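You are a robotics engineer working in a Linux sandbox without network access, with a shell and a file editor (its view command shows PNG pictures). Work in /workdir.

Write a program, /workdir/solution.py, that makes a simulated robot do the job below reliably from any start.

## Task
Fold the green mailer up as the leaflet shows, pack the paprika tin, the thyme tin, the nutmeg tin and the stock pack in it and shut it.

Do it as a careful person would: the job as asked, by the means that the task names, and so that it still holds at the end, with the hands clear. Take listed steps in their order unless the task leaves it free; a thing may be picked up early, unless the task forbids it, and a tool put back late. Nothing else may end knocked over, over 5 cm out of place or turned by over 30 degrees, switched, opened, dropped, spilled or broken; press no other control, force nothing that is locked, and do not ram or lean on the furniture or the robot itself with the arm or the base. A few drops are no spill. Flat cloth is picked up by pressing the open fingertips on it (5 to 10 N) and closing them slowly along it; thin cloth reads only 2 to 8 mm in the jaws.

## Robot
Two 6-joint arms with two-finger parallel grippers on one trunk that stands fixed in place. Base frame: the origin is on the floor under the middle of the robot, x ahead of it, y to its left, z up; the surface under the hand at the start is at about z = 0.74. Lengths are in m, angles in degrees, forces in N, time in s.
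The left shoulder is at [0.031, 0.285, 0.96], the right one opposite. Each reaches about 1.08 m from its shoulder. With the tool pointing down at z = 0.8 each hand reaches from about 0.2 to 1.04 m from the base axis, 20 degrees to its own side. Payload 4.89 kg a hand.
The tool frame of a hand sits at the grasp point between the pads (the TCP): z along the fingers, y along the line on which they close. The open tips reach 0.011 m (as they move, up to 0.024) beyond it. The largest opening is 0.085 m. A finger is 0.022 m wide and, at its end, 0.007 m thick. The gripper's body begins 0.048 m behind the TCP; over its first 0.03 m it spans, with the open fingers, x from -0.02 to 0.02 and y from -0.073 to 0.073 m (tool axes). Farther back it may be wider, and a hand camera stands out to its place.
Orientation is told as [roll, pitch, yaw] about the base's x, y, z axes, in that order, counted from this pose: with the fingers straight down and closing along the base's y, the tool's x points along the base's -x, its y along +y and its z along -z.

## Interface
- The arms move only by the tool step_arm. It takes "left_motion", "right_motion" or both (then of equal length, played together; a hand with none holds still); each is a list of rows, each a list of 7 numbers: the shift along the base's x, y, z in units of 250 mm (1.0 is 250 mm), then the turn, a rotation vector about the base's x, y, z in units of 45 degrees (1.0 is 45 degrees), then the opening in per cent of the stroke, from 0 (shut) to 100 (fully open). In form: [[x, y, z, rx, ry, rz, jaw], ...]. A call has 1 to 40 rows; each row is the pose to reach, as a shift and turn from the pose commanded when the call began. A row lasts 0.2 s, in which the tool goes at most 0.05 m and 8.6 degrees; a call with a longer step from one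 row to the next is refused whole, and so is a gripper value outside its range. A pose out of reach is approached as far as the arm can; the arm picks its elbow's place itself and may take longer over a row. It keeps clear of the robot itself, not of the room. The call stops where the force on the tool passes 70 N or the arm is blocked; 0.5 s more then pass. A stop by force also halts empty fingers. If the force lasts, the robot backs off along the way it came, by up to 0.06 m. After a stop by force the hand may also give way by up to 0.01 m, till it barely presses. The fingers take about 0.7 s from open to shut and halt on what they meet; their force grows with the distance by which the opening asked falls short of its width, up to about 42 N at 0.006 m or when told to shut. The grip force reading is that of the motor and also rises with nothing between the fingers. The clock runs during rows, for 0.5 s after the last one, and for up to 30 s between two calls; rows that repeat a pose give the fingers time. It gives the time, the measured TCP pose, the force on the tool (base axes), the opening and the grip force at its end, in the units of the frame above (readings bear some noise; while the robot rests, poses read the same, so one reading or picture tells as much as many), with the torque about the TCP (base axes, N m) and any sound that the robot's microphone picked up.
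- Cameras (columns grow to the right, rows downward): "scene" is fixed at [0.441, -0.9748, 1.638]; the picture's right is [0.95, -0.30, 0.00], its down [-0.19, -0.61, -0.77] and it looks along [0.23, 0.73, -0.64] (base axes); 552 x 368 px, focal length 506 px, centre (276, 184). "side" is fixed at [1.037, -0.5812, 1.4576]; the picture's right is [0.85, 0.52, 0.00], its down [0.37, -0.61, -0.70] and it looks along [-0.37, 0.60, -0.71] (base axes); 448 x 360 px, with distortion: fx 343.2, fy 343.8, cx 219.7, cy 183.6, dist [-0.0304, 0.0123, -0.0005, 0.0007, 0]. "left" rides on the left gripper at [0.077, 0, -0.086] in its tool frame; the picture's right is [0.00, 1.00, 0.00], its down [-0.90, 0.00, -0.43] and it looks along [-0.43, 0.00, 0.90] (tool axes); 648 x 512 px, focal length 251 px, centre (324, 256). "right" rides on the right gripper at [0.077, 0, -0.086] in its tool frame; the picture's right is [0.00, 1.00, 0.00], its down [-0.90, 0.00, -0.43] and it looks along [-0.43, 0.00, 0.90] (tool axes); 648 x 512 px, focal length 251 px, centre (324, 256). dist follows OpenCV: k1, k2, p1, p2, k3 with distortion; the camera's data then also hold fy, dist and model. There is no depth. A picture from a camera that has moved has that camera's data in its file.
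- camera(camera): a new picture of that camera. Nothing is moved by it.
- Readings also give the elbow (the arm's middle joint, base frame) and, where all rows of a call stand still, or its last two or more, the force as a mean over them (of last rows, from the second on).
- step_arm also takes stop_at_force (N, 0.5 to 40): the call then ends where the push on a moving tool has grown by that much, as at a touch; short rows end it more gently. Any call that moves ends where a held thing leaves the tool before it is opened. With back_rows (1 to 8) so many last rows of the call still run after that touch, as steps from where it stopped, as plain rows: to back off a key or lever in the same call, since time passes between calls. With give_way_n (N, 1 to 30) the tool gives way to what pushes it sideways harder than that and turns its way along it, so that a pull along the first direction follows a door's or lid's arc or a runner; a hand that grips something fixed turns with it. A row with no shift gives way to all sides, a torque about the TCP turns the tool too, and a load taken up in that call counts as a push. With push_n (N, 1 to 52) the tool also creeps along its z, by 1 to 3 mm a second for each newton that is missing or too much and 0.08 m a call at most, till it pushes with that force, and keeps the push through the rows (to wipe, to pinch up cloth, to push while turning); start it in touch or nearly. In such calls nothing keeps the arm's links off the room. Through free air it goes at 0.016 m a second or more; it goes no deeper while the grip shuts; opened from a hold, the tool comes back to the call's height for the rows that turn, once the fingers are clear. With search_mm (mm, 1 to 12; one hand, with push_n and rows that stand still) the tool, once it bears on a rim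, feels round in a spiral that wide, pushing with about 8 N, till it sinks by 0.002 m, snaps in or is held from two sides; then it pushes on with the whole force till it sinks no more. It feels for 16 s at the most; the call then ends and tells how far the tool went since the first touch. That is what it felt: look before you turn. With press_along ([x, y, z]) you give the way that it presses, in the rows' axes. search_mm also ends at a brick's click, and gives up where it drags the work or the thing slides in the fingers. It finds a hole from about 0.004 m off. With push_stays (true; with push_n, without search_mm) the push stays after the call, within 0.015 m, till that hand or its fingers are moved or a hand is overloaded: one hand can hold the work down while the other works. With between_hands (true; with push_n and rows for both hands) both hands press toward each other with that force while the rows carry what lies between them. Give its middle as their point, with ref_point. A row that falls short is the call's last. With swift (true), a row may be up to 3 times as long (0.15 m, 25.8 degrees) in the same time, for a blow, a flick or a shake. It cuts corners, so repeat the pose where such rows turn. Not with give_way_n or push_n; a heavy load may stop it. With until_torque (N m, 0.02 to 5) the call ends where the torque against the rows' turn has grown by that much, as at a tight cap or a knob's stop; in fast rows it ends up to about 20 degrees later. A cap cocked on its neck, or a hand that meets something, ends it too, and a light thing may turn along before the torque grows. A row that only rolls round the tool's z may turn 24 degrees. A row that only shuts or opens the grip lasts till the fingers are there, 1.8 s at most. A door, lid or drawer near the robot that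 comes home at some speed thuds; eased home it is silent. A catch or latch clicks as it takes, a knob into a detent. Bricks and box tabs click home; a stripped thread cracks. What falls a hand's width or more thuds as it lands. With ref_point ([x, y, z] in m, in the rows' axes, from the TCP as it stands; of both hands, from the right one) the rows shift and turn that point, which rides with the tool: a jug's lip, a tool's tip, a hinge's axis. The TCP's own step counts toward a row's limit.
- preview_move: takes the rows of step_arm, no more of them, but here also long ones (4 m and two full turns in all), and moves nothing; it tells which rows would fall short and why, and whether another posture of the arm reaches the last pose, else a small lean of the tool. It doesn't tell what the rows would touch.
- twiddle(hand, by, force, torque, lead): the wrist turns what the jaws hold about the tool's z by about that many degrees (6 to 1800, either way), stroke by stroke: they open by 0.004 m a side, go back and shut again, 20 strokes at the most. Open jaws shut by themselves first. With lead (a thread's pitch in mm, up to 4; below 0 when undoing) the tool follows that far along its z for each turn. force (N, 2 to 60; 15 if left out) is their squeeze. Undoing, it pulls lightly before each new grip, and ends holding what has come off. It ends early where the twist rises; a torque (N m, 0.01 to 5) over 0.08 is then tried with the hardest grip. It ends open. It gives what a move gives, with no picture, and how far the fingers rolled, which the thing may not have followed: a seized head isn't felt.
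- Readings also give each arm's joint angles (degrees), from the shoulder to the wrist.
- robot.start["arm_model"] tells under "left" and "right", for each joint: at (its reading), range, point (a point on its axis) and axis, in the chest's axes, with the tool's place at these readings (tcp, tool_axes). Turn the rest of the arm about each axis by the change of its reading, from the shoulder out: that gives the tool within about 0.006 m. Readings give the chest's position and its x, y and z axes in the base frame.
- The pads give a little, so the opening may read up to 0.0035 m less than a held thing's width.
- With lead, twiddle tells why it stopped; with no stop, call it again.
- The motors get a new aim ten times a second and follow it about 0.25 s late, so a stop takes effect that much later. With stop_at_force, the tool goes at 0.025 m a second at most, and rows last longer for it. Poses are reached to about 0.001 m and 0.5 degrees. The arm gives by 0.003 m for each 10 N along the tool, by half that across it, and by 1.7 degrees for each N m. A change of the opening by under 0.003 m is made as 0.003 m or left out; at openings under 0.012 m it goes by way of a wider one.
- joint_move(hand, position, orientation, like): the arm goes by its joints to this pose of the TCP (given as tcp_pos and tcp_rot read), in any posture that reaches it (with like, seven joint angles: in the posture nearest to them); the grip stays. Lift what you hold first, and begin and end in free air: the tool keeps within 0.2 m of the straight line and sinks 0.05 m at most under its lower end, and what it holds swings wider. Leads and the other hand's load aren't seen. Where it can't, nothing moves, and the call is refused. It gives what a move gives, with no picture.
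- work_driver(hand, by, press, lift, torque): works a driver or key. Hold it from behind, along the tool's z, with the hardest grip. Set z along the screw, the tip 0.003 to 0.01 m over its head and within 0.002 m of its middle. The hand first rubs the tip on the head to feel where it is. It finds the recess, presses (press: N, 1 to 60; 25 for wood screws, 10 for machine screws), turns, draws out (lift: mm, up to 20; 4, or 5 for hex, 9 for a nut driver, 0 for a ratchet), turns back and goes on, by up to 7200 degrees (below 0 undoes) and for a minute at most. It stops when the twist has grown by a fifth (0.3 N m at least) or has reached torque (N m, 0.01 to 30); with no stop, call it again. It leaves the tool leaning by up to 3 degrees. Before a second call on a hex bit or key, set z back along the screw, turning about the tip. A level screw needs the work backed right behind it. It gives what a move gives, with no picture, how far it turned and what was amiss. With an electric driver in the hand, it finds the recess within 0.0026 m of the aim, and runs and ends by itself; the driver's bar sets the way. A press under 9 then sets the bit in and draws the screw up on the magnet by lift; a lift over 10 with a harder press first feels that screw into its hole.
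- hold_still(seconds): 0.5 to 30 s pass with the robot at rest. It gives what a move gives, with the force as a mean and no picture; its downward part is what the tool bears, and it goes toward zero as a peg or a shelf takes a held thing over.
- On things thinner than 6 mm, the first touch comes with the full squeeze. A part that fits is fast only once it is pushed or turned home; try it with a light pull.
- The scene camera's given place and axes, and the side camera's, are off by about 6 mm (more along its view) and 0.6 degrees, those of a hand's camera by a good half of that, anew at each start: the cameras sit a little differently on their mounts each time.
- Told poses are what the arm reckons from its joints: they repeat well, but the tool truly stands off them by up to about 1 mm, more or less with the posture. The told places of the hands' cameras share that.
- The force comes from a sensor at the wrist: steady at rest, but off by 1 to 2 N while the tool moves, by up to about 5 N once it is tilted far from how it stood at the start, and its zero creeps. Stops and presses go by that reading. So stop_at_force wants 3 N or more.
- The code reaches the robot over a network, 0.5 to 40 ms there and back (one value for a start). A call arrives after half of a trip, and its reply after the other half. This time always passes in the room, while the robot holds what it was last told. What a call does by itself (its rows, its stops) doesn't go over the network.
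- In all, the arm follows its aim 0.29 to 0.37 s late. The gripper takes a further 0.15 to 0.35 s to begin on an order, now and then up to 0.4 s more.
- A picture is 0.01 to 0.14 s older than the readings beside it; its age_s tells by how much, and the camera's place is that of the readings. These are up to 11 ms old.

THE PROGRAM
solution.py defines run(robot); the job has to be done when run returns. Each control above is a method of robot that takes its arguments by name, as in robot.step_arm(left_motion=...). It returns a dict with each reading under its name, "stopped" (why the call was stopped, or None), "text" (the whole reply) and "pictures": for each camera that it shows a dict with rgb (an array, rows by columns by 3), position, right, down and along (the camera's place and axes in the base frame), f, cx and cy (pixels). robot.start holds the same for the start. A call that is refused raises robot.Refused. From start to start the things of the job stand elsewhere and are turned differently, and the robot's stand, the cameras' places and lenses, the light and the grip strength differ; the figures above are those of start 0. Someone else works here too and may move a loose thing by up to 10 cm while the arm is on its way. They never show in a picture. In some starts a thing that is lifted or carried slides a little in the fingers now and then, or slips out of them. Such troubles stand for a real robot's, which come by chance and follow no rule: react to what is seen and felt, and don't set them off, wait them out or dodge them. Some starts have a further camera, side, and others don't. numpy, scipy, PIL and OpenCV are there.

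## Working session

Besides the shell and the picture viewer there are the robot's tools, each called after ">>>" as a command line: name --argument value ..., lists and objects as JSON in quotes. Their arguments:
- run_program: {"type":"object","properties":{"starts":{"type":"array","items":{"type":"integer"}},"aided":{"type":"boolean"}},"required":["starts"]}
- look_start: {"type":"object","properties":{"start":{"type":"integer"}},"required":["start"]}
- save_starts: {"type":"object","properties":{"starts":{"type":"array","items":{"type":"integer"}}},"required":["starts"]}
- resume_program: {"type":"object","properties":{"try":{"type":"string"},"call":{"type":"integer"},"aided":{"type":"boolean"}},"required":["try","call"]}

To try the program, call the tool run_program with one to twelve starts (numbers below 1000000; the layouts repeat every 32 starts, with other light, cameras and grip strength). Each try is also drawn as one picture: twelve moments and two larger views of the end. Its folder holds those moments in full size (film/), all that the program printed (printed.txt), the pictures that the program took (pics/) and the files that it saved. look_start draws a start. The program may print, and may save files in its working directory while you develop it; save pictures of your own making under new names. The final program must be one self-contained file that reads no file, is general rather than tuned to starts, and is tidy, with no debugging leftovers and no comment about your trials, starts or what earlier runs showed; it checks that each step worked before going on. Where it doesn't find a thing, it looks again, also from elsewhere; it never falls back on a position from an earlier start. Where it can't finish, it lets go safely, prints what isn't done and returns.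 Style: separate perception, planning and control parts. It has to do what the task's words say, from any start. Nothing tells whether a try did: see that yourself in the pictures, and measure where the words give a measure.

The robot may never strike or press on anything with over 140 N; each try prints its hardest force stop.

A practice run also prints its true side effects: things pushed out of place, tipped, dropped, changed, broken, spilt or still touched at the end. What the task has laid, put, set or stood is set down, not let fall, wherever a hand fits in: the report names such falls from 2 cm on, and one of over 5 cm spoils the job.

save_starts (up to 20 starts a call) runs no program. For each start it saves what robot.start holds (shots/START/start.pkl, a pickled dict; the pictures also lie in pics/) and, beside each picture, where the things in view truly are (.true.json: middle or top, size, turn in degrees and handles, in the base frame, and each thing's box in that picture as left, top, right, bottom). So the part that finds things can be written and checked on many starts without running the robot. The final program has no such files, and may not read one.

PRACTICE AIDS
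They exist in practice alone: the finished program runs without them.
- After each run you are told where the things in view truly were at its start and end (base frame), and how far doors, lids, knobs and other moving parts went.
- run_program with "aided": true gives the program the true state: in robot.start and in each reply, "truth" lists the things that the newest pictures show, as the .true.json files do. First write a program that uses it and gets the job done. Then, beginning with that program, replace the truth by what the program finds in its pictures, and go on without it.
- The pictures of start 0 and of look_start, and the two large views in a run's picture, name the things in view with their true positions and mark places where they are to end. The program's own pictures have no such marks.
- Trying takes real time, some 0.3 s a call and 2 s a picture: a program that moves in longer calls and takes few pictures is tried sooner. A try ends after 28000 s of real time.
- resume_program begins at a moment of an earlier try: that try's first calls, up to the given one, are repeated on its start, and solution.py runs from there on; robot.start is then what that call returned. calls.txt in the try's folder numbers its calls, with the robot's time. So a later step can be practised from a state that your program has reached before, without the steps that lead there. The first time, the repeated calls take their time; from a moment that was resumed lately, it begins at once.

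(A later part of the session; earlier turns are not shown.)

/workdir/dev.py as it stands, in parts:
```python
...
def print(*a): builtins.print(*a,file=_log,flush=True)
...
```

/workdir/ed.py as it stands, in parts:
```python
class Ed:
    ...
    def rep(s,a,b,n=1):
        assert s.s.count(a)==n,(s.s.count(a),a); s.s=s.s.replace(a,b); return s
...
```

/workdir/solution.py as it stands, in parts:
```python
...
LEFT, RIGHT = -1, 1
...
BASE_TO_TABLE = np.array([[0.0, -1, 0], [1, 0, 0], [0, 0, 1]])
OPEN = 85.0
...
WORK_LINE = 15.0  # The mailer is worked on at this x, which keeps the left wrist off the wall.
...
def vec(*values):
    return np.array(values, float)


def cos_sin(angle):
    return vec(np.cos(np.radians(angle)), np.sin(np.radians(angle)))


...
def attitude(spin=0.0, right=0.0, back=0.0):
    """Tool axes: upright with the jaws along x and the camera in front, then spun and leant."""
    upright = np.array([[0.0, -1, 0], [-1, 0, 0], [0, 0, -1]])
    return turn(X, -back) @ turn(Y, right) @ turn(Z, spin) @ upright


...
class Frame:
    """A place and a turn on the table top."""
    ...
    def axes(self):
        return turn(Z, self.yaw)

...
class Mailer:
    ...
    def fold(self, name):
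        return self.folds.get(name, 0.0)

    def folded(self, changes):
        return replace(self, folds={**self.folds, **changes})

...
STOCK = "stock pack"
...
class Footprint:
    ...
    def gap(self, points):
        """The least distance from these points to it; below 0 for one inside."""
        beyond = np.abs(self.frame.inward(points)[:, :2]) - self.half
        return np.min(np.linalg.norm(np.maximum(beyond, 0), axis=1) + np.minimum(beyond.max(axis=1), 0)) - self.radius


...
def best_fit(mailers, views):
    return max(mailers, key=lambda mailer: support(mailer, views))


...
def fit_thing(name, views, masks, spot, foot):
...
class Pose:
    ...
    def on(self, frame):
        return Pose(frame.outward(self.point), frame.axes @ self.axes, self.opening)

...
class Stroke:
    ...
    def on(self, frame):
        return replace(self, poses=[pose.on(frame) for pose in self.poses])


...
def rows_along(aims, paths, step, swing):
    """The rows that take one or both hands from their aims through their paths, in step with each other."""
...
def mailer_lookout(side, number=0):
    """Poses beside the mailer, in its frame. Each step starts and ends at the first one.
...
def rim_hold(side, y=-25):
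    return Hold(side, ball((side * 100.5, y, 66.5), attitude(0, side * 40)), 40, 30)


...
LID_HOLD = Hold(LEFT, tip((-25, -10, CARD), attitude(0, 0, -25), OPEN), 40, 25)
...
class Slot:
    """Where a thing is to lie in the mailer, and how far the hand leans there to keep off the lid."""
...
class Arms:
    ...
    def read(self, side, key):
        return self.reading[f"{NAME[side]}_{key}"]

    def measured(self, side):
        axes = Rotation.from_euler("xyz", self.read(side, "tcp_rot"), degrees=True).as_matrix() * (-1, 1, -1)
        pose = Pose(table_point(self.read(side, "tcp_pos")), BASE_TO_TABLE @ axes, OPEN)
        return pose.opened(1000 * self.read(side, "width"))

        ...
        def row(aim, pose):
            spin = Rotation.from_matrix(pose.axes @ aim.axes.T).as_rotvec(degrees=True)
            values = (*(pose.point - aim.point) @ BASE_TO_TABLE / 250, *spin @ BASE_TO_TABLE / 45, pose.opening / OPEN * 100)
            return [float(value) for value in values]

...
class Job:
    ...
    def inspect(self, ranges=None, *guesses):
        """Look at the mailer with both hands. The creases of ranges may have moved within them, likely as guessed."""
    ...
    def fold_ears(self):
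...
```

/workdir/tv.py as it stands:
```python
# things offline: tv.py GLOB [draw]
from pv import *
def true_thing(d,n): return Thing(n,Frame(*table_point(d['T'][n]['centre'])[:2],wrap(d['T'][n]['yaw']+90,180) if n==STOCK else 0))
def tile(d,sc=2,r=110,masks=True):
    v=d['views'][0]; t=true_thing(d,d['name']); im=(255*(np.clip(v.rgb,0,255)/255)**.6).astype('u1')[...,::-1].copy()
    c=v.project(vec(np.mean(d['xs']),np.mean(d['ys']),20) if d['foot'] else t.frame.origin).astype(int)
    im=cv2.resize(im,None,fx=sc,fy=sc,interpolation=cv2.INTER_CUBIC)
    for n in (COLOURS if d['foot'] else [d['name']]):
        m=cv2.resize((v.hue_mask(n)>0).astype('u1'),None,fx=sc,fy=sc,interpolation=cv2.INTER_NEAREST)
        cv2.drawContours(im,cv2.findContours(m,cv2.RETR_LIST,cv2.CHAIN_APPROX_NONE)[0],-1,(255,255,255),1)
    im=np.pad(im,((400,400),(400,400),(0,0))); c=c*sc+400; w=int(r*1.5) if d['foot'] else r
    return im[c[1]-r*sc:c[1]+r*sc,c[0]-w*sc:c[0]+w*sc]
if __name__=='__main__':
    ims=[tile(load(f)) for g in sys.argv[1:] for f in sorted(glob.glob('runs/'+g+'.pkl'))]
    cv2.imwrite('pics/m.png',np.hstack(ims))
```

```bash
cd /workdir && sed -n 850,1140p solution.py
```

```text
    axes = attitude(0, side * (50 if end > 0 else 35))
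    way = [(195, 20, 55), (195, 106, 35), (146, 106, 20)]
    return [Stroke([tip((side * x, end * y, z), axes) for x, y, z in way]),
            Stroke([on_ear(fold) for fold in range(-20, 101, 20)], step=25),
            Stroke([on_ear(fold) for fold in np.linspace(100, top, 5)[1:]], step=15, dwell=5),
            Stroke([on_ear(fold) for fold in (135, 115, 95, 75, 60)] + [on_ear(60).shifted(side * 35, 0, 15)])]


def flap_lift(side):
    """From under its overhanging front edge, one hand raises a side flap."""
    axes = attitude(0, side * 8, -27)

    def under(fold):
        c, s = cos_sin(fold)
        offset = np.interp(fold, [0, 45, 80], [14, 16, 11])
        return ball((side * (103.3 + 76 * c + offset * s), -59, 1.5 + 76 * s - offset * c), axes)

    return [Stroke([ball((side * 180, y, z), axes) for y, z in ((-76, 70), (-76, -26), (-59, -26))], step=30),
            Stroke([under(fold) for fold in (0, 10, 20)], step=8),
            Stroke([under(fold) for fold in (35, 50, 65, 80)], step=14, dwell=1),
            Stroke([under(fold) for fold in (60, 40, 25)], step=25),
            Stroke([tip((side * 240, -70, 35), attitude(0, side * 20, -15))])]


def wall_top_crease(side, again):
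    """One hand stands the raised flap up and bends it over close to the wall's top, so that this crease goes first.

    Where the inner wall has already taken a bend, the hand presses on the narrow wall top itself.
    """
    def at(x, z, lean):
        return ball((side * x, 0, z), attitude(0, side * lean))

    def behind(fold, radius):
        c, s = cos_sin(fold)
        return at(103.3 + radius * c + 8 * s, 1.5 + radius * s - 8 * c, 62)

    def over(fold, radius, lean, offset=8):
        c, s = cos_sin(fold)
        return at(103.3 - radius * s + offset * c, 59.6 + radius * c + offset * s, lean)

    if again:
        rise = [(30, 50), (50, 50), (65, 52), (80, 54), (92, 56)]
        bend = [(20, 4, 55, 7), (40, 6, 45, 6), (60, 7, 32, 4), (80, 7, 20, 1), (95, 7, 12, -3)]
    else:
        rise = [(42, 76), (55, 77), (68, 78), (80, 79), (90, 79)]
        bend = [(20, 21, 57), (40, 21, 50), (60, 21, 42), (80, 21, 35), (95, 23, 30), (105, 23, 28)]
    return [Stroke([at(232, 45, 52), at(195, 35 if again else 45, 62)]),
            Stroke([behind(*place) for place in rise], step=16),
            Stroke([over(*place) for place in bend], step=6, dwell=2),
            Stroke([at(92, 80, 35), at(115, 84, 48), at(150, 72, 58), at(195, 45, 65)], step=25)]


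def wall_roll(side):
    """The jaws take the bent flap between them and pinch its inner wall down against the outer one."""
    def jaws(outer, inner):
        x, z = vec(*inner) - outer
        middle = (vec(*inner) + outer) / 2
        return tip((side * middle[0], 0, middle[1]), attitude(0, side * np.degrees(np.arctan2(z, -x))), np.hypot(x, z))

    def leaning(inner, lean, short=0.0):
        c, s = cos_sin(lean)
        gap = (105 - inner[0] + max(0, -s) * 37.5) / c
        return jaws(inner + gap * vec(c, -s), inner).opened(gap - short)

    gather = [((160, 22), (138, 74)), ((135, 23), (106, 82)), ((113, 24), (74, 78)), ((105.5, 24), (54, 62))]
    fold = [((50, 42), 20), ((57, 27), 5), ((66, 18), -7), ((74, 14), -13), ((79, 14), -13)]
    roll = [((82, 15), -10), ((85, 17), -6), ((89, 19), -2), ((93, 20), 2), ((95, 21), 5)]
    shut = jaws((105, 21), (95, 21))
    return ([Stroke([jaws((200, 22), (181, 66))] * 4)]
            + [Stroke([jaws(*place)], step=10) for place in gather]
            + [Stroke([leaning(*place)] * 2, step=10) for place in fold]
            + [Stroke([leaning(*place, short=4)] * 2, step=10, swing=2) for place in roll]
            + [Stroke([shut.opened(0)] * 3), Stroke([shut.opened(35)] * 3), Stroke([shut.opened(35).shifted(z=70)])])


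def wall_seat(side, y, force):
    """One hand presses on the wall's top, to click its tabs into their slots."""
    def at(z):
        return tip((side * 99, y, z), attitude(0, side * 10))

    return [Stroke([at(92), at(80), at(78), at(68)]), Stroke([at(52)], step=3, stop=force), Stroke([at(95)])]


def wall_pinch(side, z, opening):
    return tip((side * 100, -5, z), attitude(), 10).opened(opening)


# ---- The things to pack ---------------------------------------------------------------

WORK_WIDTH = 335.0  # The hands need the table clear so far to either side of the mailer.
GRIP_HEIGHT = 7.5
CARRY_HEIGHT = 26.0


@dataclass(frozen=True)
class Grasp:
    """A way to take a thing: the jaws' turn, the hand's lean about their line, the thing's width and the squeeze."""

    spin: float
    tilt: float
    width: float
    squeeze: float = 0.0

    def at(self, place, lift=0.0):
        axes = turn(Z, self.spin) @ attitude(0, 0, -self.tilt)
        return tip((*place, GRIP_HEIGHT + lift), axes, self.width).opened(self.width - self.squeeze)

    def hover(self, place):
        return self.at(place).withdrawn(95).opened(OPEN)


@dataclass(frozen=True)
class Slot:
    """Where a thing is to lie in the mailer, and how far the hand leans there to keep off the lid."""

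    place: np.ndarray
    tilt: float

    @property
    def entry(self):
        """Where the thing is set down, as open jaws fit into the box only near its middle."""
        return vec(np.clip(self.place[0], -28, 28), self.place[1])


SLOTS = {"paprika tin": Slot(vec(-57, 24), 20), "nutmeg tin": Slot(vec(55, -16), 10),
         "thyme tin": Slot(vec(-14, -16), 10), STOCK: Slot(vec(21, 32), 20)}


def finger_spots(place, spin, width, stroke):
    """The corners of the fingers' footprints when they stand round this place, so far open on each side."""
    spots = [(side * (width / 2 + out), across, 0) for side in SIDES for out in (0, stroke + 13) for across in (-11, 0, 11)]
    return Frame(*place, spin).outward(spots)


def room_among(footprints, points):
    return min([footprint.gap(points) for footprint in footprints], default=np.inf)


def grasps(thing, obstacles, tilts, any_way):
    """The ways to take a thing, the best first. For packing, the stock pack is taken by its ends."""
    if thing.name == STOCK:
        ways = [(wrap(thing.frame.yaw, 180), thing.size[0])]
        ways += [(wrap(thing.frame.yaw + 90, 180), thing.size[1])] * any_way
    else:
        ways = [(spin, thing.size[0]) for spin in (0, 30, -30, 60, -60, 90)]
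    ways.sort(key=lambda way: abs(way[0]) / 30 - min(room_among(obstacles, finger_spots(thing.place, *way, 12)), 8))
    return [Grasp(spin, tilt, width) for spin, width in ways for tilt in tilts]


def gap_to_sweep(places, frames):
    """For each place, about its distance from the flat blank as that passes through these frames."""
    local = np.array([frame.inward(np.c_[places, np.zeros(len(places))])[:, :2] for frame in frames])
    return np.min([(local @ normals.T - offsets).max(axis=-1).min(axis=0) for normals, offsets in BOUNDS], axis=0)


def in_the_way(thing, frames, edge):
    x, y, _ = edge.inward(thing.frame.origin)
    return abs(x) < WORK_WIDTH or thing.frame.y > 890 or y < 25 or gap_to_sweep([thing.place], frames)[0] < 50


def parking_place(thing, others, frames, edge):
    """A free place near a thing, at the side of the table, out of the way of the blank and the hands."""
    xs = np.sign(thing.frame.x) * np.arange(WORK_WIDTH + 25, WORK_WIDTH + 86, 15)
    places = edge.outward(table_grid(xs, np.arange(50, min(350, 860 - edge.y), 15)).reshape(-1, 3))[:, :2]
    room = np.min([gap_to_sweep(places, frames) - 60]
                  + [np.linalg.norm(places - other.place, axis=1) - 85 for other in others], axis=0)
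    merit = np.minimum(room, 0) + 0.3 * np.minimum(room, 25) - 0.03 * np.linalg.norm(places - thing.place, axis=1)
    return places[merit.argmax()]


def carry_path(side, grasp, place, slot, frame):
    """Low over the table to the box's side, and over its wall to the slot."""
    y, square = slot.place[1], replace(grasp, spin=0.0)
    way = [square.at((side * 240, y - 10), CARRY_HEIGHT), square.at((side * 180, y), 75), square.at(slot.entry, 75)]
    if side * frame.inward((*place, 0))[0] < 240:
        return [grasp.at(place, 75), way[-1].on(frame)]
    return [grasp.at(place, CARRY_HEIGHT)] + [pose.on(frame) for pose in way]


def tin_push(slot):
    """Shut fingers slide a tin that was set down in the mailer on to its slot, if that lies farther out."""
    way = np.sign(slot.place[0] - slot.entry[0])
    axes, (x, y) = attitude(0, 0, -slot.tilt), slot.entry
    start, end = x - way * 44, slot.place[0] - way * 34
    return [Stroke([tip((start, y, z), axes) for z in (88, 84, 80, 32)]),
            Stroke([tip((start, y, 11), axes)], step=5, stop=8),
            Stroke([tip((end, y, 11), axes)], step=8),
            Stroke([tip((end - way * 6, y, z), axes) for z in (14, 90)])] if way else []


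def thing_drag(thing, slot):
    """The hand that draws a stray thing toward its slot, the pose in which it presses on its top, and the shift."""
    side = int(np.sign(thing.frame.x if abs(thing.frame.x) > 30 else slot.place[0]))
    spot = np.clip(thing.place, (-58, -28), (58, 32))
    shift = slot.place - thing.place
    shift[0] = side * max(side * shift[0], -25 - side * spot[0])
    tilt = np.interp(max(spot[1], slot.place[1]), [-16, 24], [10, 20])
    return side, tip((*spot, CARD + thing.size[2]), attitude(0, 0, -tilt), 16), shift


def blocks_lid(thing):
    """Whether a thing in the mailer lies where the tuck or a wing will slide down."""
    corners = thing.corners()
    return np.abs(corners[:, 0]).max() > 88 or corners[:, 1].min() < -51


def inside_lookout(number):
    return tip(((0, 45, -45)[number], 0, 180), attitude(), OPEN)


# ---- The lid --------------------------------------------------------------------------

def tuck_fold(rest, top):
    """The right hand pinches the upright lid's tuck flap from the side and turns it forward."""
    def at(fold, opening=0.0, x=58):
        c, s = cos_sin(fold)
        return tip((x, 60 - 30 * s, 174 + 30 * c), attitude(fold - 90, 90), opening)

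    back = 0.6 * top
    return [Stroke([tip((230, 20, 170), attitude(-45, 45), 50), at(rest, 50, 170), at(rest, 50)]),
            Stroke([at(rest)] * 4),
            Stroke([at(fold) for fold in np.linspace(rest, top, 9)[1:]], swing=5, dwell=4),
            Stroke([at(fold) for fold in np.linspace(top, back, 4)[1:]], swing=5),
            Stroke([at(back, 30)] * 3 + [at(back, 30, 170)])]


def wing_fold(side, gap):
    """Open jaws sweep a wing forward and round, and pinch it toward the lid till they are this far apart."""
    axes = attitude(-side * 90, side * 70)

    def at(x, front, opening=50.0):
        return tip((side * x, front + opening / 2, 110), axes, opening)

    def on_wing(fold):
        c, s = cos_sin(fold)
        return at(92 + 38 * c + 1.5 * s + np.interp(fold, [0, 60], [-6, 2]),
                  59 - 38 * s + 1.5 * c + np.interp(fold, [0, 60, 100, 130], [7, 5, 1, 0]))

    return [Stroke([tip((side * 195, 50, 140), attitude(-side * 70, side * 55), 50), at(175, 80), at(124, 80)]),
            Stroke([on_wing(fold) for fold in range(0, 121, 15)], step=8),
            Stroke([at(66, 25, 36)] * 3, step=8),
            Stroke([at(60, 35, 26)] * 3, step=8),
            Stroke([at(58, 61 - gap, gap)] * 3, step=8, dwell=5),
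            Stroke([at(60, 28, 40)] * 2 + [at(75, 25), at(110, 25), at(165, 25)], step=20)]


def lid_close(side):
    """Open jaws bow the lid and funnel its tuck in behind the front wall; then they push the lid down.

    Gives the strokes up to the tuck's entry, and those after it. Angles are the lid's over the level.
    """
    hinge = vec(59, 59.5)

    def jaws(front, back):
        y, z = back - front
        return tip((0, *(front + back) / 2), attitude(side * 90, 0, -np.degrees(np.arctan2(z, y))),
                   min(OPEN, np.hypot(y, z)))

    def back_finger(point, lean=0.0):
        return jaws(point + OPEN * cos_sin(180 - lean), point)

    def on_lid(angle, along):
        return hinge + along * cos_sin(180 - angle) + 1.5 * cos_sin(90 - angle)

    def on_tuck(angle, fold, along):
        return hinge + 114.5 * cos_sin(180 - angle) + along * cos_sin(180 - angle + fold) + 1.5 * cos_sin(90 - angle + fold)

    funnel = [(45, 88, 45, 42), (45, 86, 60, 42), (44, 82, 75, 41), (42, 78, 90, 38), (39, 74, 103, 34),
              (34, 68, 112, 30), (28, 62, 113, 28), (22, 60, 110, 24), (16, 60, 104, 16)]
    entry = [Stroke([tip((side * 170, 30, 235), attitude(0, side * 20), OPEN),
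                     tip((side * 100, 30, 245), attitude(side * 60), OPEN),
                     back_finger(vec(74, 240)), back_finger(vec(74, 152))]),
             Stroke([back_finger(on_lid(angle, 90), np.interp(angle, [45, 80], [22, 0]))
                     for angle in (90, 80, 72, 66, 60, 52, 45)], step=8)]
    entry += [Stroke([jaws(on_tuck(angle, fold, down), on_lid(angle, along))] * 2, step=8, swing=5)
              for angle, along, fold, down in funnel]
    home = [Stroke([back_finger(on_lid(15, 60))] * 3),
            Stroke([back_finger(on_lid(6, 60))], step=3, stop=15),
            Stroke([back_finger(on_lid(6, 60)).shifted(z=45)])]
    return entry, home


def lid_press(side):
    """Shut fingers press the lid's front down level with the walls. Gives the way down and the way up."""
    def at(z):
        return tip((0, -45, z), attitude(side * 90))

    return [Stroke([at(125)] * 4 + [at(95)]), Stroke([at(60)], step=3, stop=20, dwell=1)], [Stroke([at(120)])]
```

```bash
cd /workdir && sed -n 1140,1440p solution.py
```

```text
# ======================================================================================
# Control
# ======================================================================================

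class Blocked(Failure):
    """A hand met something, or could not get to its pose."""


class Dropped(Failure):
    """A carried thing left the fingers."""


class Arms:
    """The two hands, moved through poses in the table frame."""

    def __init__(self, robot):
        self.robot, self.reading = robot, robot.start
        self.clicks = 0
        self.carrying = None
        self.aims = {side: self.measured(side) for side in SIDES}
        self.trails = {side: [] for side in SIDES}

    def call(self, control, **arguments):
        try:
            reply = getattr(self.robot, control)(**arguments)
        except self.robot.Refused as refusal:
            raise Blocked(f"the robot refused a call ({refusal})") from refusal
        if "left_tcp_pos" in reply:
            self.reading = reply
        self.clicks += str(reply.get("heard", "")).count("click")
        return reply

    def read(self, side, key):
        return self.reading[f"{NAME[side]}_{key}"]

    def measured(self, side):
        axes = Rotation.from_euler("xyz", self.read(side, "tcp_rot"), degrees=True).as_matrix() * (-1, 1, -1)
        pose = Pose(table_point(self.read(side, "tcp_pos")), BASE_TO_TABLE @ axes, OPEN)
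        return pose.opened(1000 * self.read(side, "width"))

    def settle(self, side):
        """Reckon the next rows from where the hand truly is."""
        self.aims[side] = self.measured(side).opened(self.aims[side].opening)

    def motions(self, rows):
        def row(aim, pose):
            spin = Rotation.from_matrix(pose.axes @ aim.axes.T).as_rotvec(degrees=True)
            values = (*(pose.point - aim.point) @ BASE_TO_TABLE / 250, *spin @ BASE_TO_TABLE / 45, pose.opening / OPEN * 100)
            return [float(value) for value in values]

        return {f"{NAME[side]}_motion": [row(self.aims[side], poses[side]) for poses in rows] for side in rows[0]}

    def move(self, paths, step=40.0, swing=8.0, **options):
        """Take one or both hands through their paths. True if a touch ended the move."""
        rows = rows_along(self.aims, paths, step, swing)
        while rows:
            batch = rows[:40]
            stopped = self.call("step_arm", **self.motions(batch), **options)["stopped"]
            if stopped:
                gaps = [sum(np.linalg.norm(row[side].point - self.measured(side).point) for side in row) for row in batch]
                batch = batch[:np.argmin(gaps) + 1]
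            rows = rows[len(batch):]
            for side in paths:
                self.aims[side] = batch[-1][side]
                self.trails[side] += [row[side] for row in batch]
            astray = any(np.linalg.norm(self.aims[side].point - self.measured(side).point) > 20 for side in paths)
            if stopped or astray or "push_n" in options:
                for side in paths:
                    self.settle(side)
            if stopped and "left the tool" in stopped:
                if self.carrying in paths:
                    raise Dropped("a thing slipped out of the fingers")
                rows = rows_along(self.aims, {side: [row[side] for row in batch[-1:] + rows] for side in paths}, step, swing)
            elif stopped and "stop_at_force" in options:
                return True
            elif stopped or astray:
                raise Blocked(stopped or "a hand fell short of its pose")
        return False

    def run(self, side, *strokes):
        touched = False
        for stroke in strokes:
            options = {} if stroke.stop is None else {"stop_at_force": stroke.stop}
            touched = self.move({side: stroke.poses}, stroke.step, stroke.swing, **options)
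            if stroke.dwell:
                self.call("hold_still", seconds=stroke.dwell)
        return touched

    def reaches(self, side, poses):
        rows = [{side: pose} for pose in poses]
        return "fall short" not in self.call("preview_move", **self.motions(rows))["text"]

    def press(self, side, force):
        self.move({side: [self.aims[side]]}, push_n=force, push_stays=True, press_along=[0, 0, -1])

    def lift(self, sides, height):
        """Take pressing hands straight up."""
        self.move({side: [self.aims[side].shifted(z=15), self.aims[side].shifted(z=height)] for side in sides})
        for side in sides:
            self.settle(side)

    def mark(self):
        self.trails = {side: [self.aims[side]] for side in SIDES}

    def retrace(self, side):
        """Go back the way the hand came since the last mark."""
        with suppress(Blocked):
            self.move({side: self.trails[side][::-1]})
        self.settle(side)

    def grips(self, side, force=4):
        return self.read(side, "gripper_force") > force


class Job:
    """The steps of the job. Each one looks at what it has done, and tries again where that falls short."""

    def __init__(self, robot):
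        self.arms = Arms(robot)
        self.trims = {side: np.zeros(6) for side in SIDES}
        self.first_views = [View(side, robot.start["pictures"][NAME[side]], self.trims[side]) for side in SIDES]
        self.mailer = Mailer(Frame(0, 730, 0))
        self.edge = None
        self.things = {}
        self.packed = {}

    def steps(self):
        return [("find the mailer and the things", self.survey),
                ("make room on the table", self.make_room),
                ("fold up the back wall", self.fold_back_wall),
                ("fold up the front wall", self.fold_front_wall),
                ("fold in the ears", self.fold_ears),
                ("roll in the side walls", self.roll_side_walls),
                ("move the box on to the table", self.carry_box),
                ("pack the things", self.pack_things),
                ("fold the lid's tuck and wings", self.fold_lid_flaps),
                ("shut the lid", self.shut_lid)]

    # ---- Looking ----------------------------------------------------------------------

    def views_from(self, poses):
        self.arms.move({side: [pose] * 2 for side, pose in poses.items()})
        for side in poses:
            self.arms.settle(side)
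        self.arms.mark()
        return [View(side, self.arms.call("camera", camera=NAME[side])["pictures"][NAME[side]], self.trims[side])
                for side in poses]

    def table_views(self, number):
        return self.views_from({side: table_lookout(side, number) for side in SIDES})

    def lookout(self, side, number=0):
        x, y, _ = self.mailer.frame.outward((0, 40, 0))
        return mailer_lookout(side, number).on(Frame(np.clip(x, WORK_LINE - 30, WORK_LINE + 30), min(y, 800) - 40, self.edge.yaw))

    def close_views(self, number):
        return self.views_from({side: self.lookout(side, number) for side in SIDES})

    def survey(self):
        views = list(self.first_views) + self.table_views(0)
        for number in (1, 2, 3):
            views += self.table_views(number)
            self.mailer = refine(search(self.mailer, views, 250, 180), views, trims=list(self.trims.values()))
            self.edge = find_table_edge(views)
            if self.edge and agreement(self.mailer, views) > 0.6:
                break
        else:
            raise Failure("the mailer or the table's edge is not to be seen")
        self.calibrate()
        self.edge = find_table_edge(views) or self.edge
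        self.find_things(COLOURS, views[2:])

    def calibrate(self):
        """Learn from close views of the flat blank how the cameras sit on their mounts."""
        for _ in range(3):
            views = [view for number in (3, 4, 5, 0) for view in self.close_views(number)]
            self.mailer = refine(self.mailer, views, trims=list(self.trims.values()))
            if agreement(self.mailer, views) > 0.8:
                return
            self.inspect()

    def find_things(self, names, views=()):
        """Find these things on the table, in the views given or else in new ones."""
        missing, numbers = list(names), [0, 2, 3, 1]
        while missing and numbers:
            views = views or self.table_views(numbers.pop(0))
            for name in list(missing):
                thing = find_thing(name, views, (-620, 560), (self.edge.y, self.edge.y + 460))
                if thing:
                    self.things[name] = thing
                    missing.remove(name)
            views = ()
        if missing:
            raise Failure(f"the {missing[0]} is not to be seen")

    def inspect(self, ranges=None, *guesses):
        """Look at the mailer with both hands. The creases of ranges may have moved within them, likely as guessed."""
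        ranges = ranges or {}
        starts = [self.mailer.folded(guess) for guess in guesses or [{}]]
        for number in range(3):
            views = self.close_views(number)
            fit = best_fit([follow(start, views, ranges) for start in starts], views)
            if agreement(fit, views) < 0.7:
                fit = best_fit([fit, follow(search(starts[0], views, 110, 36), views, ranges)], views)
            if agreement(fit, views) > 0.5:
                self.mailer = fit
                return
        raise Failure("the mailer does not look as it should")

    # ---- Working on the mailer --------------------------------------------------------

    @contextmanager
    def holding(self, hold):
        touch = hold.touch.on(self.mailer.frame)
        try:
            self.arms.move({hold.side: [touch.shifted(z=z) for z in (hold.height, 27, 14, 11)]})
            self.arms.run(hold.side, Stroke([touch.shifted(z=-7)], step=2, stop=3))
            self.arms.press(hold.side, hold.force)
            yield
        finally:
            self.arms.lift([hold.side], hold.height)

    def perform(self, side, strokes):
        """Run strokes that are given in the mailer's frame; a blocked hand goes back the way it came."""
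        try:
            self.arms.run(side, *(stroke.on(self.mailer.frame) for stroke in strokes))
        except Blocked:
            self.arms.retrace(side)
            return False
        return True

    def work(self, hold, strokes):
        with self.holding(hold):
            return self.perform(-hold.side, strokes)

    def crease(self, name, least, aim, first, most, fold_to):
        """Overfold a crease, further each time, till it no longer springs back below the least fold."""
        top = first
        for _ in range(3):
            fold_to(top)
            if self.mailer.fold(name) >= least:
                return
            top = min(most, top + (aim - self.mailer.fold(name)) / 0.6)
        if self.mailer.fold(name) < least - 8:
            raise Failure(f"the {name} springs back to {self.mailer.fold(name):.0f} degrees")

    def slide(self, berth):
        """Press on the mailer with both hands and slide it, till it lies as it should at the table's edge."""
        for _ in range(10):
            if berth.reached(self.mailer.frame, self.edge):
                return
            frames = berth.pull(self.mailer.frame, self.edge)
            paths = {side: berth.pressing_poses(side, frames) for side in SIDES}
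            self.arms.move({side: [path[0].shifted(z=z) for z in (100, 25, 7)] for side, path in paths.items()})
            self.arms.move({side: [path[0].shifted(z=-2)] for side, path in paths.items()}, step=3)
            try:
                self.arms.move({side: [self.arms.aims[side]] * 3 for side in SIDES}, push_n=10)
                self.arms.move({side: path[1:] for side, path in paths.items()}, step=20, swing=6, push_n=10)
            finally:
                self.arms.lift(SIDES, 70)
            self.mailer = replace(self.mailer, frame=frames[-1])
            self.inspect()
        raise Failure("the mailer does not slide to the table's edge")

    def fold_back_wall(self):
        for _ in range(3):
            self.slide(BLANK_AT_EDGE)
            self.lift_lid()
            self.inspect({"back wall": (0, 70)}, {"back wall": 45})
            if self.mailer.fold("back wall") > 25:
                break
        else:
            raise Failure("the lid does not come off the table")

        def fold_to(top):
            self.work(FLAP_HOLD, back_wall_fold(self.mailer.fold("back wall"), top))
            self.inspect({"back wall": (40, 100)}, {"back wall": 88, "left back ear": -20, "right back ear": -20})

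        self.crease("back wall", 85, 89, 164, 178, fold_to)

    def lift_lid(self):
        approach, strokes = seesaw()
        self.arms.move({side: [pose.on(self.mailer.frame) for pose in path] for side, path in approach.items()})
        if all(self.perform(side, [stroke]) for side, stroke in strokes):
            self.work(LID_HOLD, lid_lift())
        else:
            self.arms.retrace(LEFT)
            self.arms.retrace(RIGHT)

    def fold_front_wall(self):
        def fold_to(top):
            self.slide(FRONT_WALL_OVER_EDGE)
            self.work(FRONT_WALL_HOLD, front_wall_fold(self.mailer.fold("front wall"), top))
            ears = [part(side, "front ear") for side in SIDES]
            self.inspect({"front wall": (0, 96), **dict.fromkeys(ears, (-32, 0))}, {"front wall": 88, **dict.fromkeys(ears, -20)})

        self.crease("front wall", 85, 89, 158, 168, fold_to)

    def fold_ears(self):
        for side in (RIGHT, LEFT):
```

```bash
cd /workdir && sed -n 1440,1715p solution.py
```

```text
        for side in (RIGHT, LEFT):
            ears = {end: part(side, name) for end, name in ((1, "back ear"), (-1, "front ear"))}
            for top in (153, 158, 162):
                loose = [end for end, name in ears.items() if self.mailer.fold(name) < 68]
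                if loose:
                    self.work(floor_hold(-side), [stroke for end in loose for stroke in ear_fold(side, end, top)])
                    self.inspect({"back wall": (66, 94), "front wall": (66, 94), **{name: (-32, 112) for name in ears.values()}},
                                 {ears[end]: 88 for end in loose})
            if min(self.mailer.fold(name) for name in ears.values()) < 58:
                raise Failure(f"a {NAME[side]} ear does not stay folded in")
        sagging = [end for end, name in ((1, "back wall"), (-1, "front wall")) if self.mailer.fold(name) < 87]
        if sagging:
            self.work(floor_hold(LEFT), [stroke for end in sagging for stroke in wall_nudge(end)])
            self.inspect({"back wall": (66, 94), "front wall": (66, 94)}, {"back wall": 88, "front wall": 88})

    def roll_side_walls(self):
        self.make_room()
        self.slide(SIDE_FLAPS_OVER_EDGE)
        for side in (RIGHT, LEFT):
            self.roll_side_wall(side)

    def roll_side_wall(self, side):
        outer, top, inner = creases = [part(side, name) for name in ("outer wall", "wall top", "inner wall")]
        ears = {part(side, "front ear"): 90, part(side, "back ear"): 90}
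        outcomes = [(90, 88, 92), (52, 58, 40), (52, 38, 70), (52, 15, 80), (50, 53, 3), (40, 0, 0), (0, 0, 0)]
        guesses = [{**ears, **dict(zip(creases, folds))} for folds in outcomes]
        self.arms.clicks = 0
        for _ in range(4):
            with self.holding(floor_hold(-side)):
                strokes = flap_lift(side) if self.mailer.fold(outer) < 20 else []
                strokes += wall_top_crease(side, again=self.mailer.fold(inner) > 25)
                if self.perform(side, strokes + wall_roll(side)):
                    for y, force in ((0, 18), (28, 22), (-22, 22)):
                        if self.arms.clicks < 2:
                            self.perform(side, wall_seat(side, y, force))
            self.inspect({outer: (0, 92), "back wall": (76, 94), "front wall": (76, 94)},
                         *(guesses[:1] if self.arms.clicks >= 2 else guesses))
            if self.arms.clicks and self.mailer.fold(outer) > 70:
                self.mailer = self.mailer.folded(guesses[0])
                return
        raise Failure(f"the {NAME[side]} wall's tabs do not click into their slots")

    def carry_box(self):
        """Pinch both side walls, and slide the box wholly on to the table."""
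        start = self.mailer.frame
        goal = Frame(WORK_LINE, max(self.edge.y + 88, 640), BOX_YAW)
        for poses, frame, step in (([(110, 40), (100, 40), (35, 40)], start, 40), ([(33, 0)] * 4, start, 40),
                                   ([(34, 0), (33, 0)], goal, 20), ([(33, 35)] * 3 + [(105, 35)], goal, 40)):
            self.arms.move({side: [wall_pinch(side, *pose).on(frame) for pose in poses] for side in SIDES}, step)
        self.mailer = replace(self.mailer, frame=goal)
        self.inspect({"back wall": (84, 94), "lid": (-8, 8)}, {"back wall": 90, "front wall": 90})
        if self.mailer.frame.y < self.edge.y + 62:
            raise Failure("the box still hangs over the table's edge")

    # ---- Moving the things ------------------------------------------------------------

    def others(self, name):
        return [thing for other, thing in self.things.items() if other != name and other not in self.packed]

    def choose_grasp(self, thing, tilts, any_way):
        side = RIGHT if thing.frame.x > WORK_LINE else LEFT
        obstacles = [other.footprint for other in self.others(thing.name)]
        if self.mailer.fold("right outer wall") > 45:
            obstacles.append(Footprint(self.mailer.frame, (105, 61), 20))
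        for grasp in grasps(thing, obstacles, tilts, any_way):
            if self.arms.reaches(side, [grasp.hover(thing.place), grasp.at(thing.place)]):
                return side, grasp
        raise Failure(f"the {thing.name} lies out of reach")

    def take(self, name, tilts, any_way=False):
        """Look closely at a thing, from elsewhere if the view is poor, and grip it. Gives the hand and its grasp."""
        doubts = 0
        for _ in range(8):
            thing = self.things[name]
            side, grasp = self.choose_grasp(thing, tilts, any_way)
            views = self.views_from({side: grasp.hover(thing.place).shifted(-side * (0, 55, -35)[doubts % 3])})
            seen = find_thing(name, views, *((middle - 140, middle + 140) for middle in thing.place))
            if seen is None:
                doubts += 1
                self.find_things([name])
                continue
            self.things[name] = seen
            doubts += not seen.sure
            twist = wrap(seen.frame.yaw - thing.frame.yaw, 180)
            if (seen.sure or doubts > 3) and np.linalg.norm(seen.place - thing.place) < 15 and abs(twist) < 12:
                grasp = self.grip(side, replace(grasp, spin=grasp.spin + twist), seen.place)
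                if grasp:
                    return side, grasp
        raise Failure(f"the {name} cannot be gripped")

    def grip(self, side, grasp, place):
        """Close the jaws on a thing no further than it takes to hold it. Gives that grasp, or None."""
        wide = grasp.at(place).opened(grasp.width + 24)
        way = Stroke([wide.withdrawn(distance) for distance in (85, 45, 22)])
        if not self.arms.run(side, way, Stroke([wide], step=5, stop=6)):
            for squeeze in (4, 6, 8):
                grasp = replace(grasp, squeeze=squeeze)
                self.arms.run(side, Stroke([grasp.at(place)] * 4))
                if self.arms.grips(side, 8):
                    self.arms.carrying = side
                    return grasp
                self.arms.run(side, Stroke([wide] * 3))
        self.arms.run(side, Stroke([wide.withdrawn(85)]))
        return None

    def deliver(self, side, path, rest, width):
        """Carry the gripped thing along a path, lower it till it stands and let go. False if it slips out."""
        try:
            self.arms.run(side, Stroke(path + [rest.shifted(z=14)], step=30))
            arrived = self.arms.grips(side)
            if arrived:
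                self.arms.run(side, Stroke([rest.shifted(z=-3)], step=3, stop=4))
        except Dropped:
            arrived = False
        self.arms.carrying = None
        loose = self.arms.aims[side].opened(width + 6)
        self.arms.run(side, Stroke([loose] * 3), Stroke([loose.shifted(z=max(10, 95 - loose.point[2]))]))
        return arrived

    def make_room(self):
        """Set aside the things that lie where the blank or the hands will pass."""
        flat = self.mailer.fold("back wall") < 20
        frames = BLANK_AT_EDGE.sweep(self.mailer.frame, self.edge) if flat else [self.mailer.frame]
        fresh, moved = flat, []
        for _ in range(14):
            names = [name for name, thing in self.things.items() if in_the_way(thing, frames, self.edge)]
            if names:
                name = max(names, key=lambda name: abs(self.things[name].frame.x) - 500 * moved.count(name))
                self.set_aside(name, frames)
                fresh = False
                moved.append(name)
            elif fresh:
                break
            else:
                self.find_things(COLOURS)
                fresh = True
        else:
            raise Failure("there is no room to fold the mailer")
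        self.inspect()

    def set_aside(self, name, frames):
        side, grasp = self.take(name, (0, 15, 28), any_way=True)
        thing = self.things[name]
        place = parking_place(thing, self.others(name), frames, self.edge)
        turned = replace(grasp, spin=grasp.spin - thing.frame.yaw if name == STOCK else grasp.spin)
        path = [grasp.at(thing.place, CARRY_HEIGHT), turned.at(place, CARRY_HEIGHT)]
        if self.deliver(side, path, turned.at(place), grasp.width):
            self.things[name] = Thing(name, Frame(*place))
        else:
            self.find_things([name])

    def pack_things(self):
        for name, slot in SLOTS.items():
            for _ in range(6):
                if name not in self.packed:
                    self.pack(name, slot)
            if name not in self.packed:
                raise Failure(f"the {name} does not get into the box")
            self.arrange()

    def pack(self, name, slot):
        side, grasp = self.take(name, (slot.tilt,))
        frame = self.mailer.frame
        path = carry_path(side, grasp, self.things[name].place, slot, frame)
        if self.deliver(side, path, replace(grasp, spin=0.0).at(slot.entry, CARD).on(frame), grasp.width):
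            self.perform(side, tin_push(slot))
            self.packed[name] = Thing(name, Frame(*slot.place))
        else:
            self.look_inside([name])
            if name not in self.packed:
                self.find_things([name])
                self.note_if_packed(self.things[name])

    def note_if_packed(self, thing):
        x, y, _ = self.mailer.frame.inward(thing.frame.origin)
        if abs(x) < 90 and abs(y) < 52:
            self.packed[thing.name] = replace(thing, frame=Frame(x, y, thing.frame.yaw - self.mailer.frame.yaw))

    def look_inside(self, names):
        """Note where these things lie in the mailer, in its frame."""
        self.inspect()
        frame = self.mailer.frame
        for number in range(3):
            views = self.views_from({RIGHT: inside_lookout(number).on(frame)})
            seen = [find_thing(name, views, (frame.x - 100, frame.x + 100), (frame.y - 60, frame.y + 60), CARD)
                    for name in names]
            for thing in filter(None, seen):
                self.note_if_packed(thing)
            names = [name for name, thing in zip(names, seen) if not (thing and thing.sure)]
            if not names:
                break
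        self.arms.move({RIGHT: [self.lookout(RIGHT)]})

    def arrange(self):
        """Draw the packed things to their slots, to leave room for the next one and for the lid's flaps."""
        for attempt in range(5):
            self.look_inside(list(self.packed))
            strays = [thing for name, thing in self.packed.items()
                      if blocks_lid(thing) or np.linalg.norm(thing.place - SLOTS[name].place) > 8]
            if len(self.packed) == len(SLOTS):
                strays = [thing for thing in strays if blocks_lid(thing)]
            if not strays:
                return
            self.drag(strays[-1 - attempt % len(strays)])
        self.look_inside(list(self.packed))

    def drag(self, thing):
        side, touch, shift = thing_drag(thing, SLOTS[thing.name])
        frame = self.mailer.frame
        with self.holding(rim_hold(-side)), suppress(Blocked):
            self.arms.move({side: [touch.shifted(z=z).on(frame) for z in (85, 80, 75, 45)]})
            if self.arms.run(side, Stroke([touch.shifted(z=-6).on(frame)], step=3, stop=4)):
                start, press = self.arms.aims[side], {"push_n": 6, "press_along": [0, 0, -1]}
                self.arms.move({side: [start] * 2 + [start.shifted(*frame.axes @ (*shift, 0))]}, step=5, **press)
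            self.arms.lift([side], 80)

    # ---- The lid ----------------------------------------------------------------------

    def fold_lid_flaps(self):
        def fold_tuck(top):
            self.work(rim_hold(LEFT), tuck_fold(self.mailer.fold("tuck"), top))
            self.inspect({"tuck": (0, 100), "lid": (-8, 8)}, {"tuck": 60})

        self.crease("tuck", 50, 60, 105, 125, fold_tuck)
        for side in (RIGHT, LEFT):
            def fold_wing(top, side=side):
                self.work(rim_hold(-side), wing_fold(side, 49 * cos_sin(top)[1] - 1))
                self.inspect({part(side, "wing"): (0, 112), "lid": (-8, 8)}, {part(side, "wing"): 90})

            self.crease(part(side, "wing"), 85, 92, 159, 165, fold_wing)

    def shut_lid(self):
        shut = {"back wall": 91, "front wall": 89, "lid": 89, "tuck": 90, "left wing": 93, "right wing": 93}
        for _ in range(7):
            level = False
            if self.mailer.fold("lid") < 68:
                entry, home = lid_close(LEFT)
                if self.work(SHUTTING_HOLD, entry):
                    self.arms.move({RIGHT: [self.lookout(RIGHT)]})
                    self.perform(LEFT, home)
            else:
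                level = self.press_lid()
            self.inspect({"lid": (0, 88), "tuck": (20, 92)}, shut, {**shut, "lid": 78}, {**shut, "lid": 45, "tuck": 58})
            if level and self.mailer.fold("lid") > 80:
                return
        raise Failure("the lid does not stay shut")

    def press_lid(self):
        """True if the lid goes down level with the walls."""
        down, up = lid_press(LEFT)
        level = self.perform(LEFT, down) and self.arms.measured(LEFT).point[2] - tip_reach(0) < 64.5
        self.perform(LEFT, up)
        return level

    def let_go(self):
        """Set down what is carried, and take both hands up."""
        with suppress(Failure):
            side = self.arms.carrying
            if side:
                self.arms.carrying = None
                self.arms.run(side, Stroke([self.arms.aims[side].shifted(z=-90)], step=4, stop=4))
                self.arms.run(side, Stroke([self.arms.aims[side].opened(self.arms.aims[side].opening + 12)] * 3))
            self.arms.move({side: [aim.shifted(z=max(0, 150 - aim.point[2]))] for side, aim in self.arms.aims.items()})


def run(robot):
    job = Job(robot)
    steps = job.steps()
    for number, (_, step) in enumerate(steps):
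        try:
            step()
        except Failure as failure:
            job.let_go()
            print(f"Stopped, as {failure}. Not done: {'; '.join(title for title, _ in steps[number:])}.")
            return
    print("The mailer is folded, packed and shut.")
```

```bash
cd /workdir && awk 'length>120{print FILENAME": "FNR": "length}' src/[1-4]*.py; python3 - <<'E'
import ast,re,collections
s=open('solution.py').read()
t=ast.parse(s)
defs=set()
for n in ast.walk(t):
    if isinstance(n,(ast.FunctionDef,ast.ClassDef)): defs.add(n.name)
    elif isinstance(n,ast.Name) and isinstance(n.ctx,ast.Store): defs.add(n.id)
    elif isinstance(n,ast.arg): defs.add(n.arg)
    elif isinstance(n,ast.alias): defs.add((n.asname or n.name).split('.')[-1])
for d in sorted(defs):
    if len(re.findall(r'\b'+re.escape(d)+r'\b',s))<2: print('unused',d)
# unused locals/args per function
for f in ast.walk(t):
    if isinstance(f,ast.FunctionDef):
        loads={n.id for n in ast.walk(f) if isinstance(n,ast.Name) and isinstance(n.ctx,ast.Load)}
        st={n.id for n in ast.walk(f) if isinstance(n,ast.Name) and isinstance(n.ctx,ast.Store)}|{a.arg for a in f.args.args}
        u=st-loads-{'_','self'}
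        if u: print(f.name,u)
E
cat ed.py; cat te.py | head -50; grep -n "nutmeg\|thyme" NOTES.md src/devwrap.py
```

```text
src/1_geometry.py: 169: 125
src/2_perception.py: 296: 123
src/2_perception.py: 335: 121
src/3_planning.py: 394: 124
src/3_planning.py: 529: 124
src/4_control.py: 50: 125
src/4_control.py: 62: 122
src/4_control.py: 75: 125
src/4_control.py: 156: 130
src/4_control.py: 297: 130
src/4_control.py: 308: 129
roll_side_wall {'top'}
class Ed:
    def __init__(s,n): import glob; s.f=glob.glob(f'/workdir/src/{n}*')[0]; s.s=open(s.f).read()
    def rep(s,a,b,n=1):
        assert s.s.count(a)==n,(s.s.count(a),a); s.s=s.s.replace(a,b); return s
    def span(s,a,b,new):
        i=s.s.index(a); j=s.s.index(b,i+1) if b else len(s.s); s.s=s.s[:i]+new+s.s[j:]; return s
    def __enter__(s): return s
    def __exit__(s,t,*a):
        if t is None: open(s.f,'w').write(s.s)
# evaluate find_thing on saved single-view pictures
from tv import *
import collections
files=sorted(f for g in (sys.argv[1:] or ['04[45]*']) for f in glob.glob('runs/'+g+'/thing?_*.pkl'))
res=collections.defaultdict(list)
M=collections.defaultdict(list)
for f in files:
    d=load(f); n=d['name']
    if n not in d['T']: continue
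    t=true_thing(d,n)
    if not (d['xs'][0]+20<t.frame.x<d['xs'][1]-20 and d['ys'][0]<t.frame.y<d['ys'][1]): 
        g=find_thing(n,d['views'],d['xs'],d['ys'],d['foot'])
        if g: print('FALSE',f,g)
        continue
    g=find_thing(n,d['views'],d['xs'],d['ys'],d['foot'])
    e=(*(g.place-t.place),wrap(g.frame.yaw-t.frame.yaw,180)) if g else (99,99,0)
    res[n,bool(d['foot'])].append((f,e)); M[n,bool(d['foot'])].append(bool(g and g.sure))
for k,v in sorted(res.items()):
    E=np.array([e for f,e in v]); r=np.hypot(E[:,0],E[:,1])
    print(k,len(v),'median %.1f'%np.median(r),'mean',np.round(np.median(E,0),1),'worst',' '.join('%s(%.0f,%.0f,%.0f)'%(v[i][0][7:].replace('_start','_').replace('thing','')[:-4],*E[i]) for i in np.argsort(-r)[:4]))
    print('    sure',sum(M[k]))
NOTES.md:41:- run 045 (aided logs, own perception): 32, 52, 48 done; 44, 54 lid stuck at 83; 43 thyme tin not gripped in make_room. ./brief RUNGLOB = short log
```

```bash
cd /workdir && python3 - <<'E'
from ed import Ed
with Ed(1) as e:
    e.rep('''COLOURS = {"paprika tin": (-15, 15, 0.3), "nutmeg tin": (17, 35, 0.27), "thyme tin": (-115, -25, 0.14), STOCK: (36, 58, 0.4)}''',
'''COLOURS = {"paprika tin": (-15, 15, 0.3), "thyme tin": (-115, -25, 0.14),
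           "nutmeg tin": (17, 35, 0.27), STOCK: (36, 58, 0.4)}''')
with Ed(2) as e:
    e.rep('''    return best_fit([fit.folded({name: np.clip(fit.fold(name), low - 4, high + 4) for name, (low, high) in ranges.items()})
                     for fit in fits], views)''',
'''    return best_fit([fit.folded({name: np.clip(fit.fold(name), low - 4, high + 4)
                                 for name, (low, high) in ranges.items()}) for fit in fits], views)''')
    e.rep('''    return max((fit_thing(name, views, masks, spot, foot) for spot in spots), key=lambda thing: thing.sure, default=None)''',
'''    things = [fit_thing(name, views, masks, spot, foot) for spot in spots]
    return max(things, key=lambda thing: thing.sure, default=None)''')
with Ed(3) as e:
    e.rep('''    spots = [(side * (width / 2 + out), across, 0) for side in SIDES for out in (0, stroke + 13) for across in (-11, 0, 11)]''',
'''    spots = [(side * (width / 2 + out), across, 0)
             for side in SIDES for out in (0, stroke + 13) for across in (-11, 0, 11)]''')
    e.rep('''        return hinge + 114.5 * cos_sin(180 - angle) + along * cos_sin(180 - angle + fold) + 1.5 * cos_sin(90 - angle + fold)''',
'''        crease = hinge + 114.5 * cos_sin(180 - angle)
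        return crease + along * cos_sin(180 - angle + fold) + 1.5 * cos_sin(90 - angle + fold)''')
    e.rep('''SLOTS = {"paprika tin": Slot(vec(-57, 24), 20), "nutmeg tin": Slot(vec(55, -16), 10),
         "thyme tin": Slot(vec(-14, -16), 10), STOCK: Slot(vec(21, 32), 20)}''',
'''SLOTS = {"paprika tin": Slot(vec(-57, 24), 20), "thyme tin": Slot(vec(55, -16), 10),
         "nutmeg tin": Slot(vec(-14, -16), 10), STOCK: Slot(vec(21, 32), 20)}''')
    e.rep('''SHUTTING_HOLD = rim_hold(RIGHT, -39)  # Near the front, where the wing comes down last.

LID_HOLD''','''LID_HOLD''')
    e.rep('''attitude(0, 0, -8), OPEN), 95)
''','''attitude(0, 0, -8), OPEN), 95)
SHUTTING_HOLD = rim_hold(RIGHT, -39)  # Near the front, where the wing comes down last.
''')
with Ed(4) as e:
    e.rep('''            spin = Rotation.from_matrix(pose.axes @ aim.axes.T).as_rotvec(degrees=True)
            values = (*(pose.point - aim.point) @ BASE_TO_TABLE / 250, *spin @ BASE_TO_TABLE / 45, pose.opening / OPEN * 100)
            return [float(value) for value in values]''',
'''            shift = (pose.point - aim.point) @ BASE_TO_TABLE
            spin = Rotation.from_matrix(pose.axes @ aim.axes.T).as_rotvec(degrees=True) @ BASE_TO_TABLE
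            return [float(value) for value in (*shift / 250, *spin / 45, pose.opening / OPEN * 100)]''')
    e.rep('''                gaps = [sum(np.linalg.norm(row[side].point - self.measured(side).point) for side in row) for row in batch]
''','''                gaps = [sum(self.gap(side, row[side]) for side in paths) for row in batch]
''')
    e.rep('''            astray = any(np.linalg.norm(self.aims[side].point - self.measured(side).point) > 20 for side in paths)
''','''            astray = any(self.gap(side, self.aims[side]) > 20 for side in paths)
''')
    e.rep('''    def settle(self, side):''','''    def gap(self, side, pose):
        return np.linalg.norm(pose.point - self.measured(side).point)

    def settle(self, side):''')
    e.rep('''                rows = rows_along(self.aims, {side: [row[side] for row in batch[-1:] + rows] for side in paths}, step, swing)
''','''                rest = {side: [row[side] for row in batch[-1:] + rows] for side in paths}
                rows = rows_along(self.aims, rest, step, swing)
''')
    e.rep('''        return mailer_lookout(side, number).on(Frame(np.clip(x, WORK_LINE - 30, WORK_LINE + 30), min(y, 800) - 40, self.edge.yaw))''',
'''        frame = Frame(np.clip(x, WORK_LINE - 30, WORK_LINE + 30), min(y, 800) - 40, self.edge.yaw)
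        return mailer_lookout(side, number).on(frame)''')
    e.rep('''            self.inspect({"front wall": (0, 96), **dict.fromkeys(ears, (-32, 0))}, {"front wall": 88, **dict.fromkeys(ears, -20)})''',
'''            self.inspect({"front wall": (0, 96), **dict.fromkeys(ears, (-32, 0))},
                         {"front wall": 88, **dict.fromkeys(ears, -20)})''')
    e.rep('''                    self.inspect({"back wall": (66, 94), "front wall": (66, 94), **{name: (-32, 112) for name in ears.values()}},
                                 {ears[end]: 88 for end in loose})''',
'''                    self.inspect({**walls, **dict.fromkeys(ears.values(), (-32, 112))},
                                 {ears[end]: 88 for end in loose})''')
    e.rep('''    def fold_ears(self):
''','''    def fold_ears(self):
        walls = {"back wall": (66, 94), "front wall": (66, 94)}
''')
    e.rep('''            self.inspect({"back wall": (66, 94), "front wall": (66, 94)}, {"back wall": 88, "front wall": 88})''',
'''            self.inspect(walls, dict.fromkeys(walls, 88))''')
    e.rep('''        outer, top, inner = creases =''','''        outer, _, inner = creases =''')
E
./build && awk 'length>120{print FILENAME": "FNR": "length}' solution.py; tail -5 solution.py; python3 -c "
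import importlib.util as u
s=u.spec_from_file_location('s','solution.py');m=u.module_from_spec(s);import sys;sys.modules['s']=m;s.loader.exec_module(m);print(list(m.SLOTS))"; ls runs | sed 's/.*start//' | sort -n | uniq | tr '\n' ' '
```

```text
        except Failure as failure:
            job.let_go()
            print(f"Stopped, as {failure}. Not done: {'; '.join(title for title, _ in steps[number:])}.")
            return
    print("The mailer is folded, packed and shut.")
['paprika tin', 'thyme tin', 'nutmeg tin', 'stock pack']
0 1 4 5 15 26 30 32 35 40 43 44 47 48 50 51 52 54 60 66 70 71 73 74 77 78 81 84 87 
```

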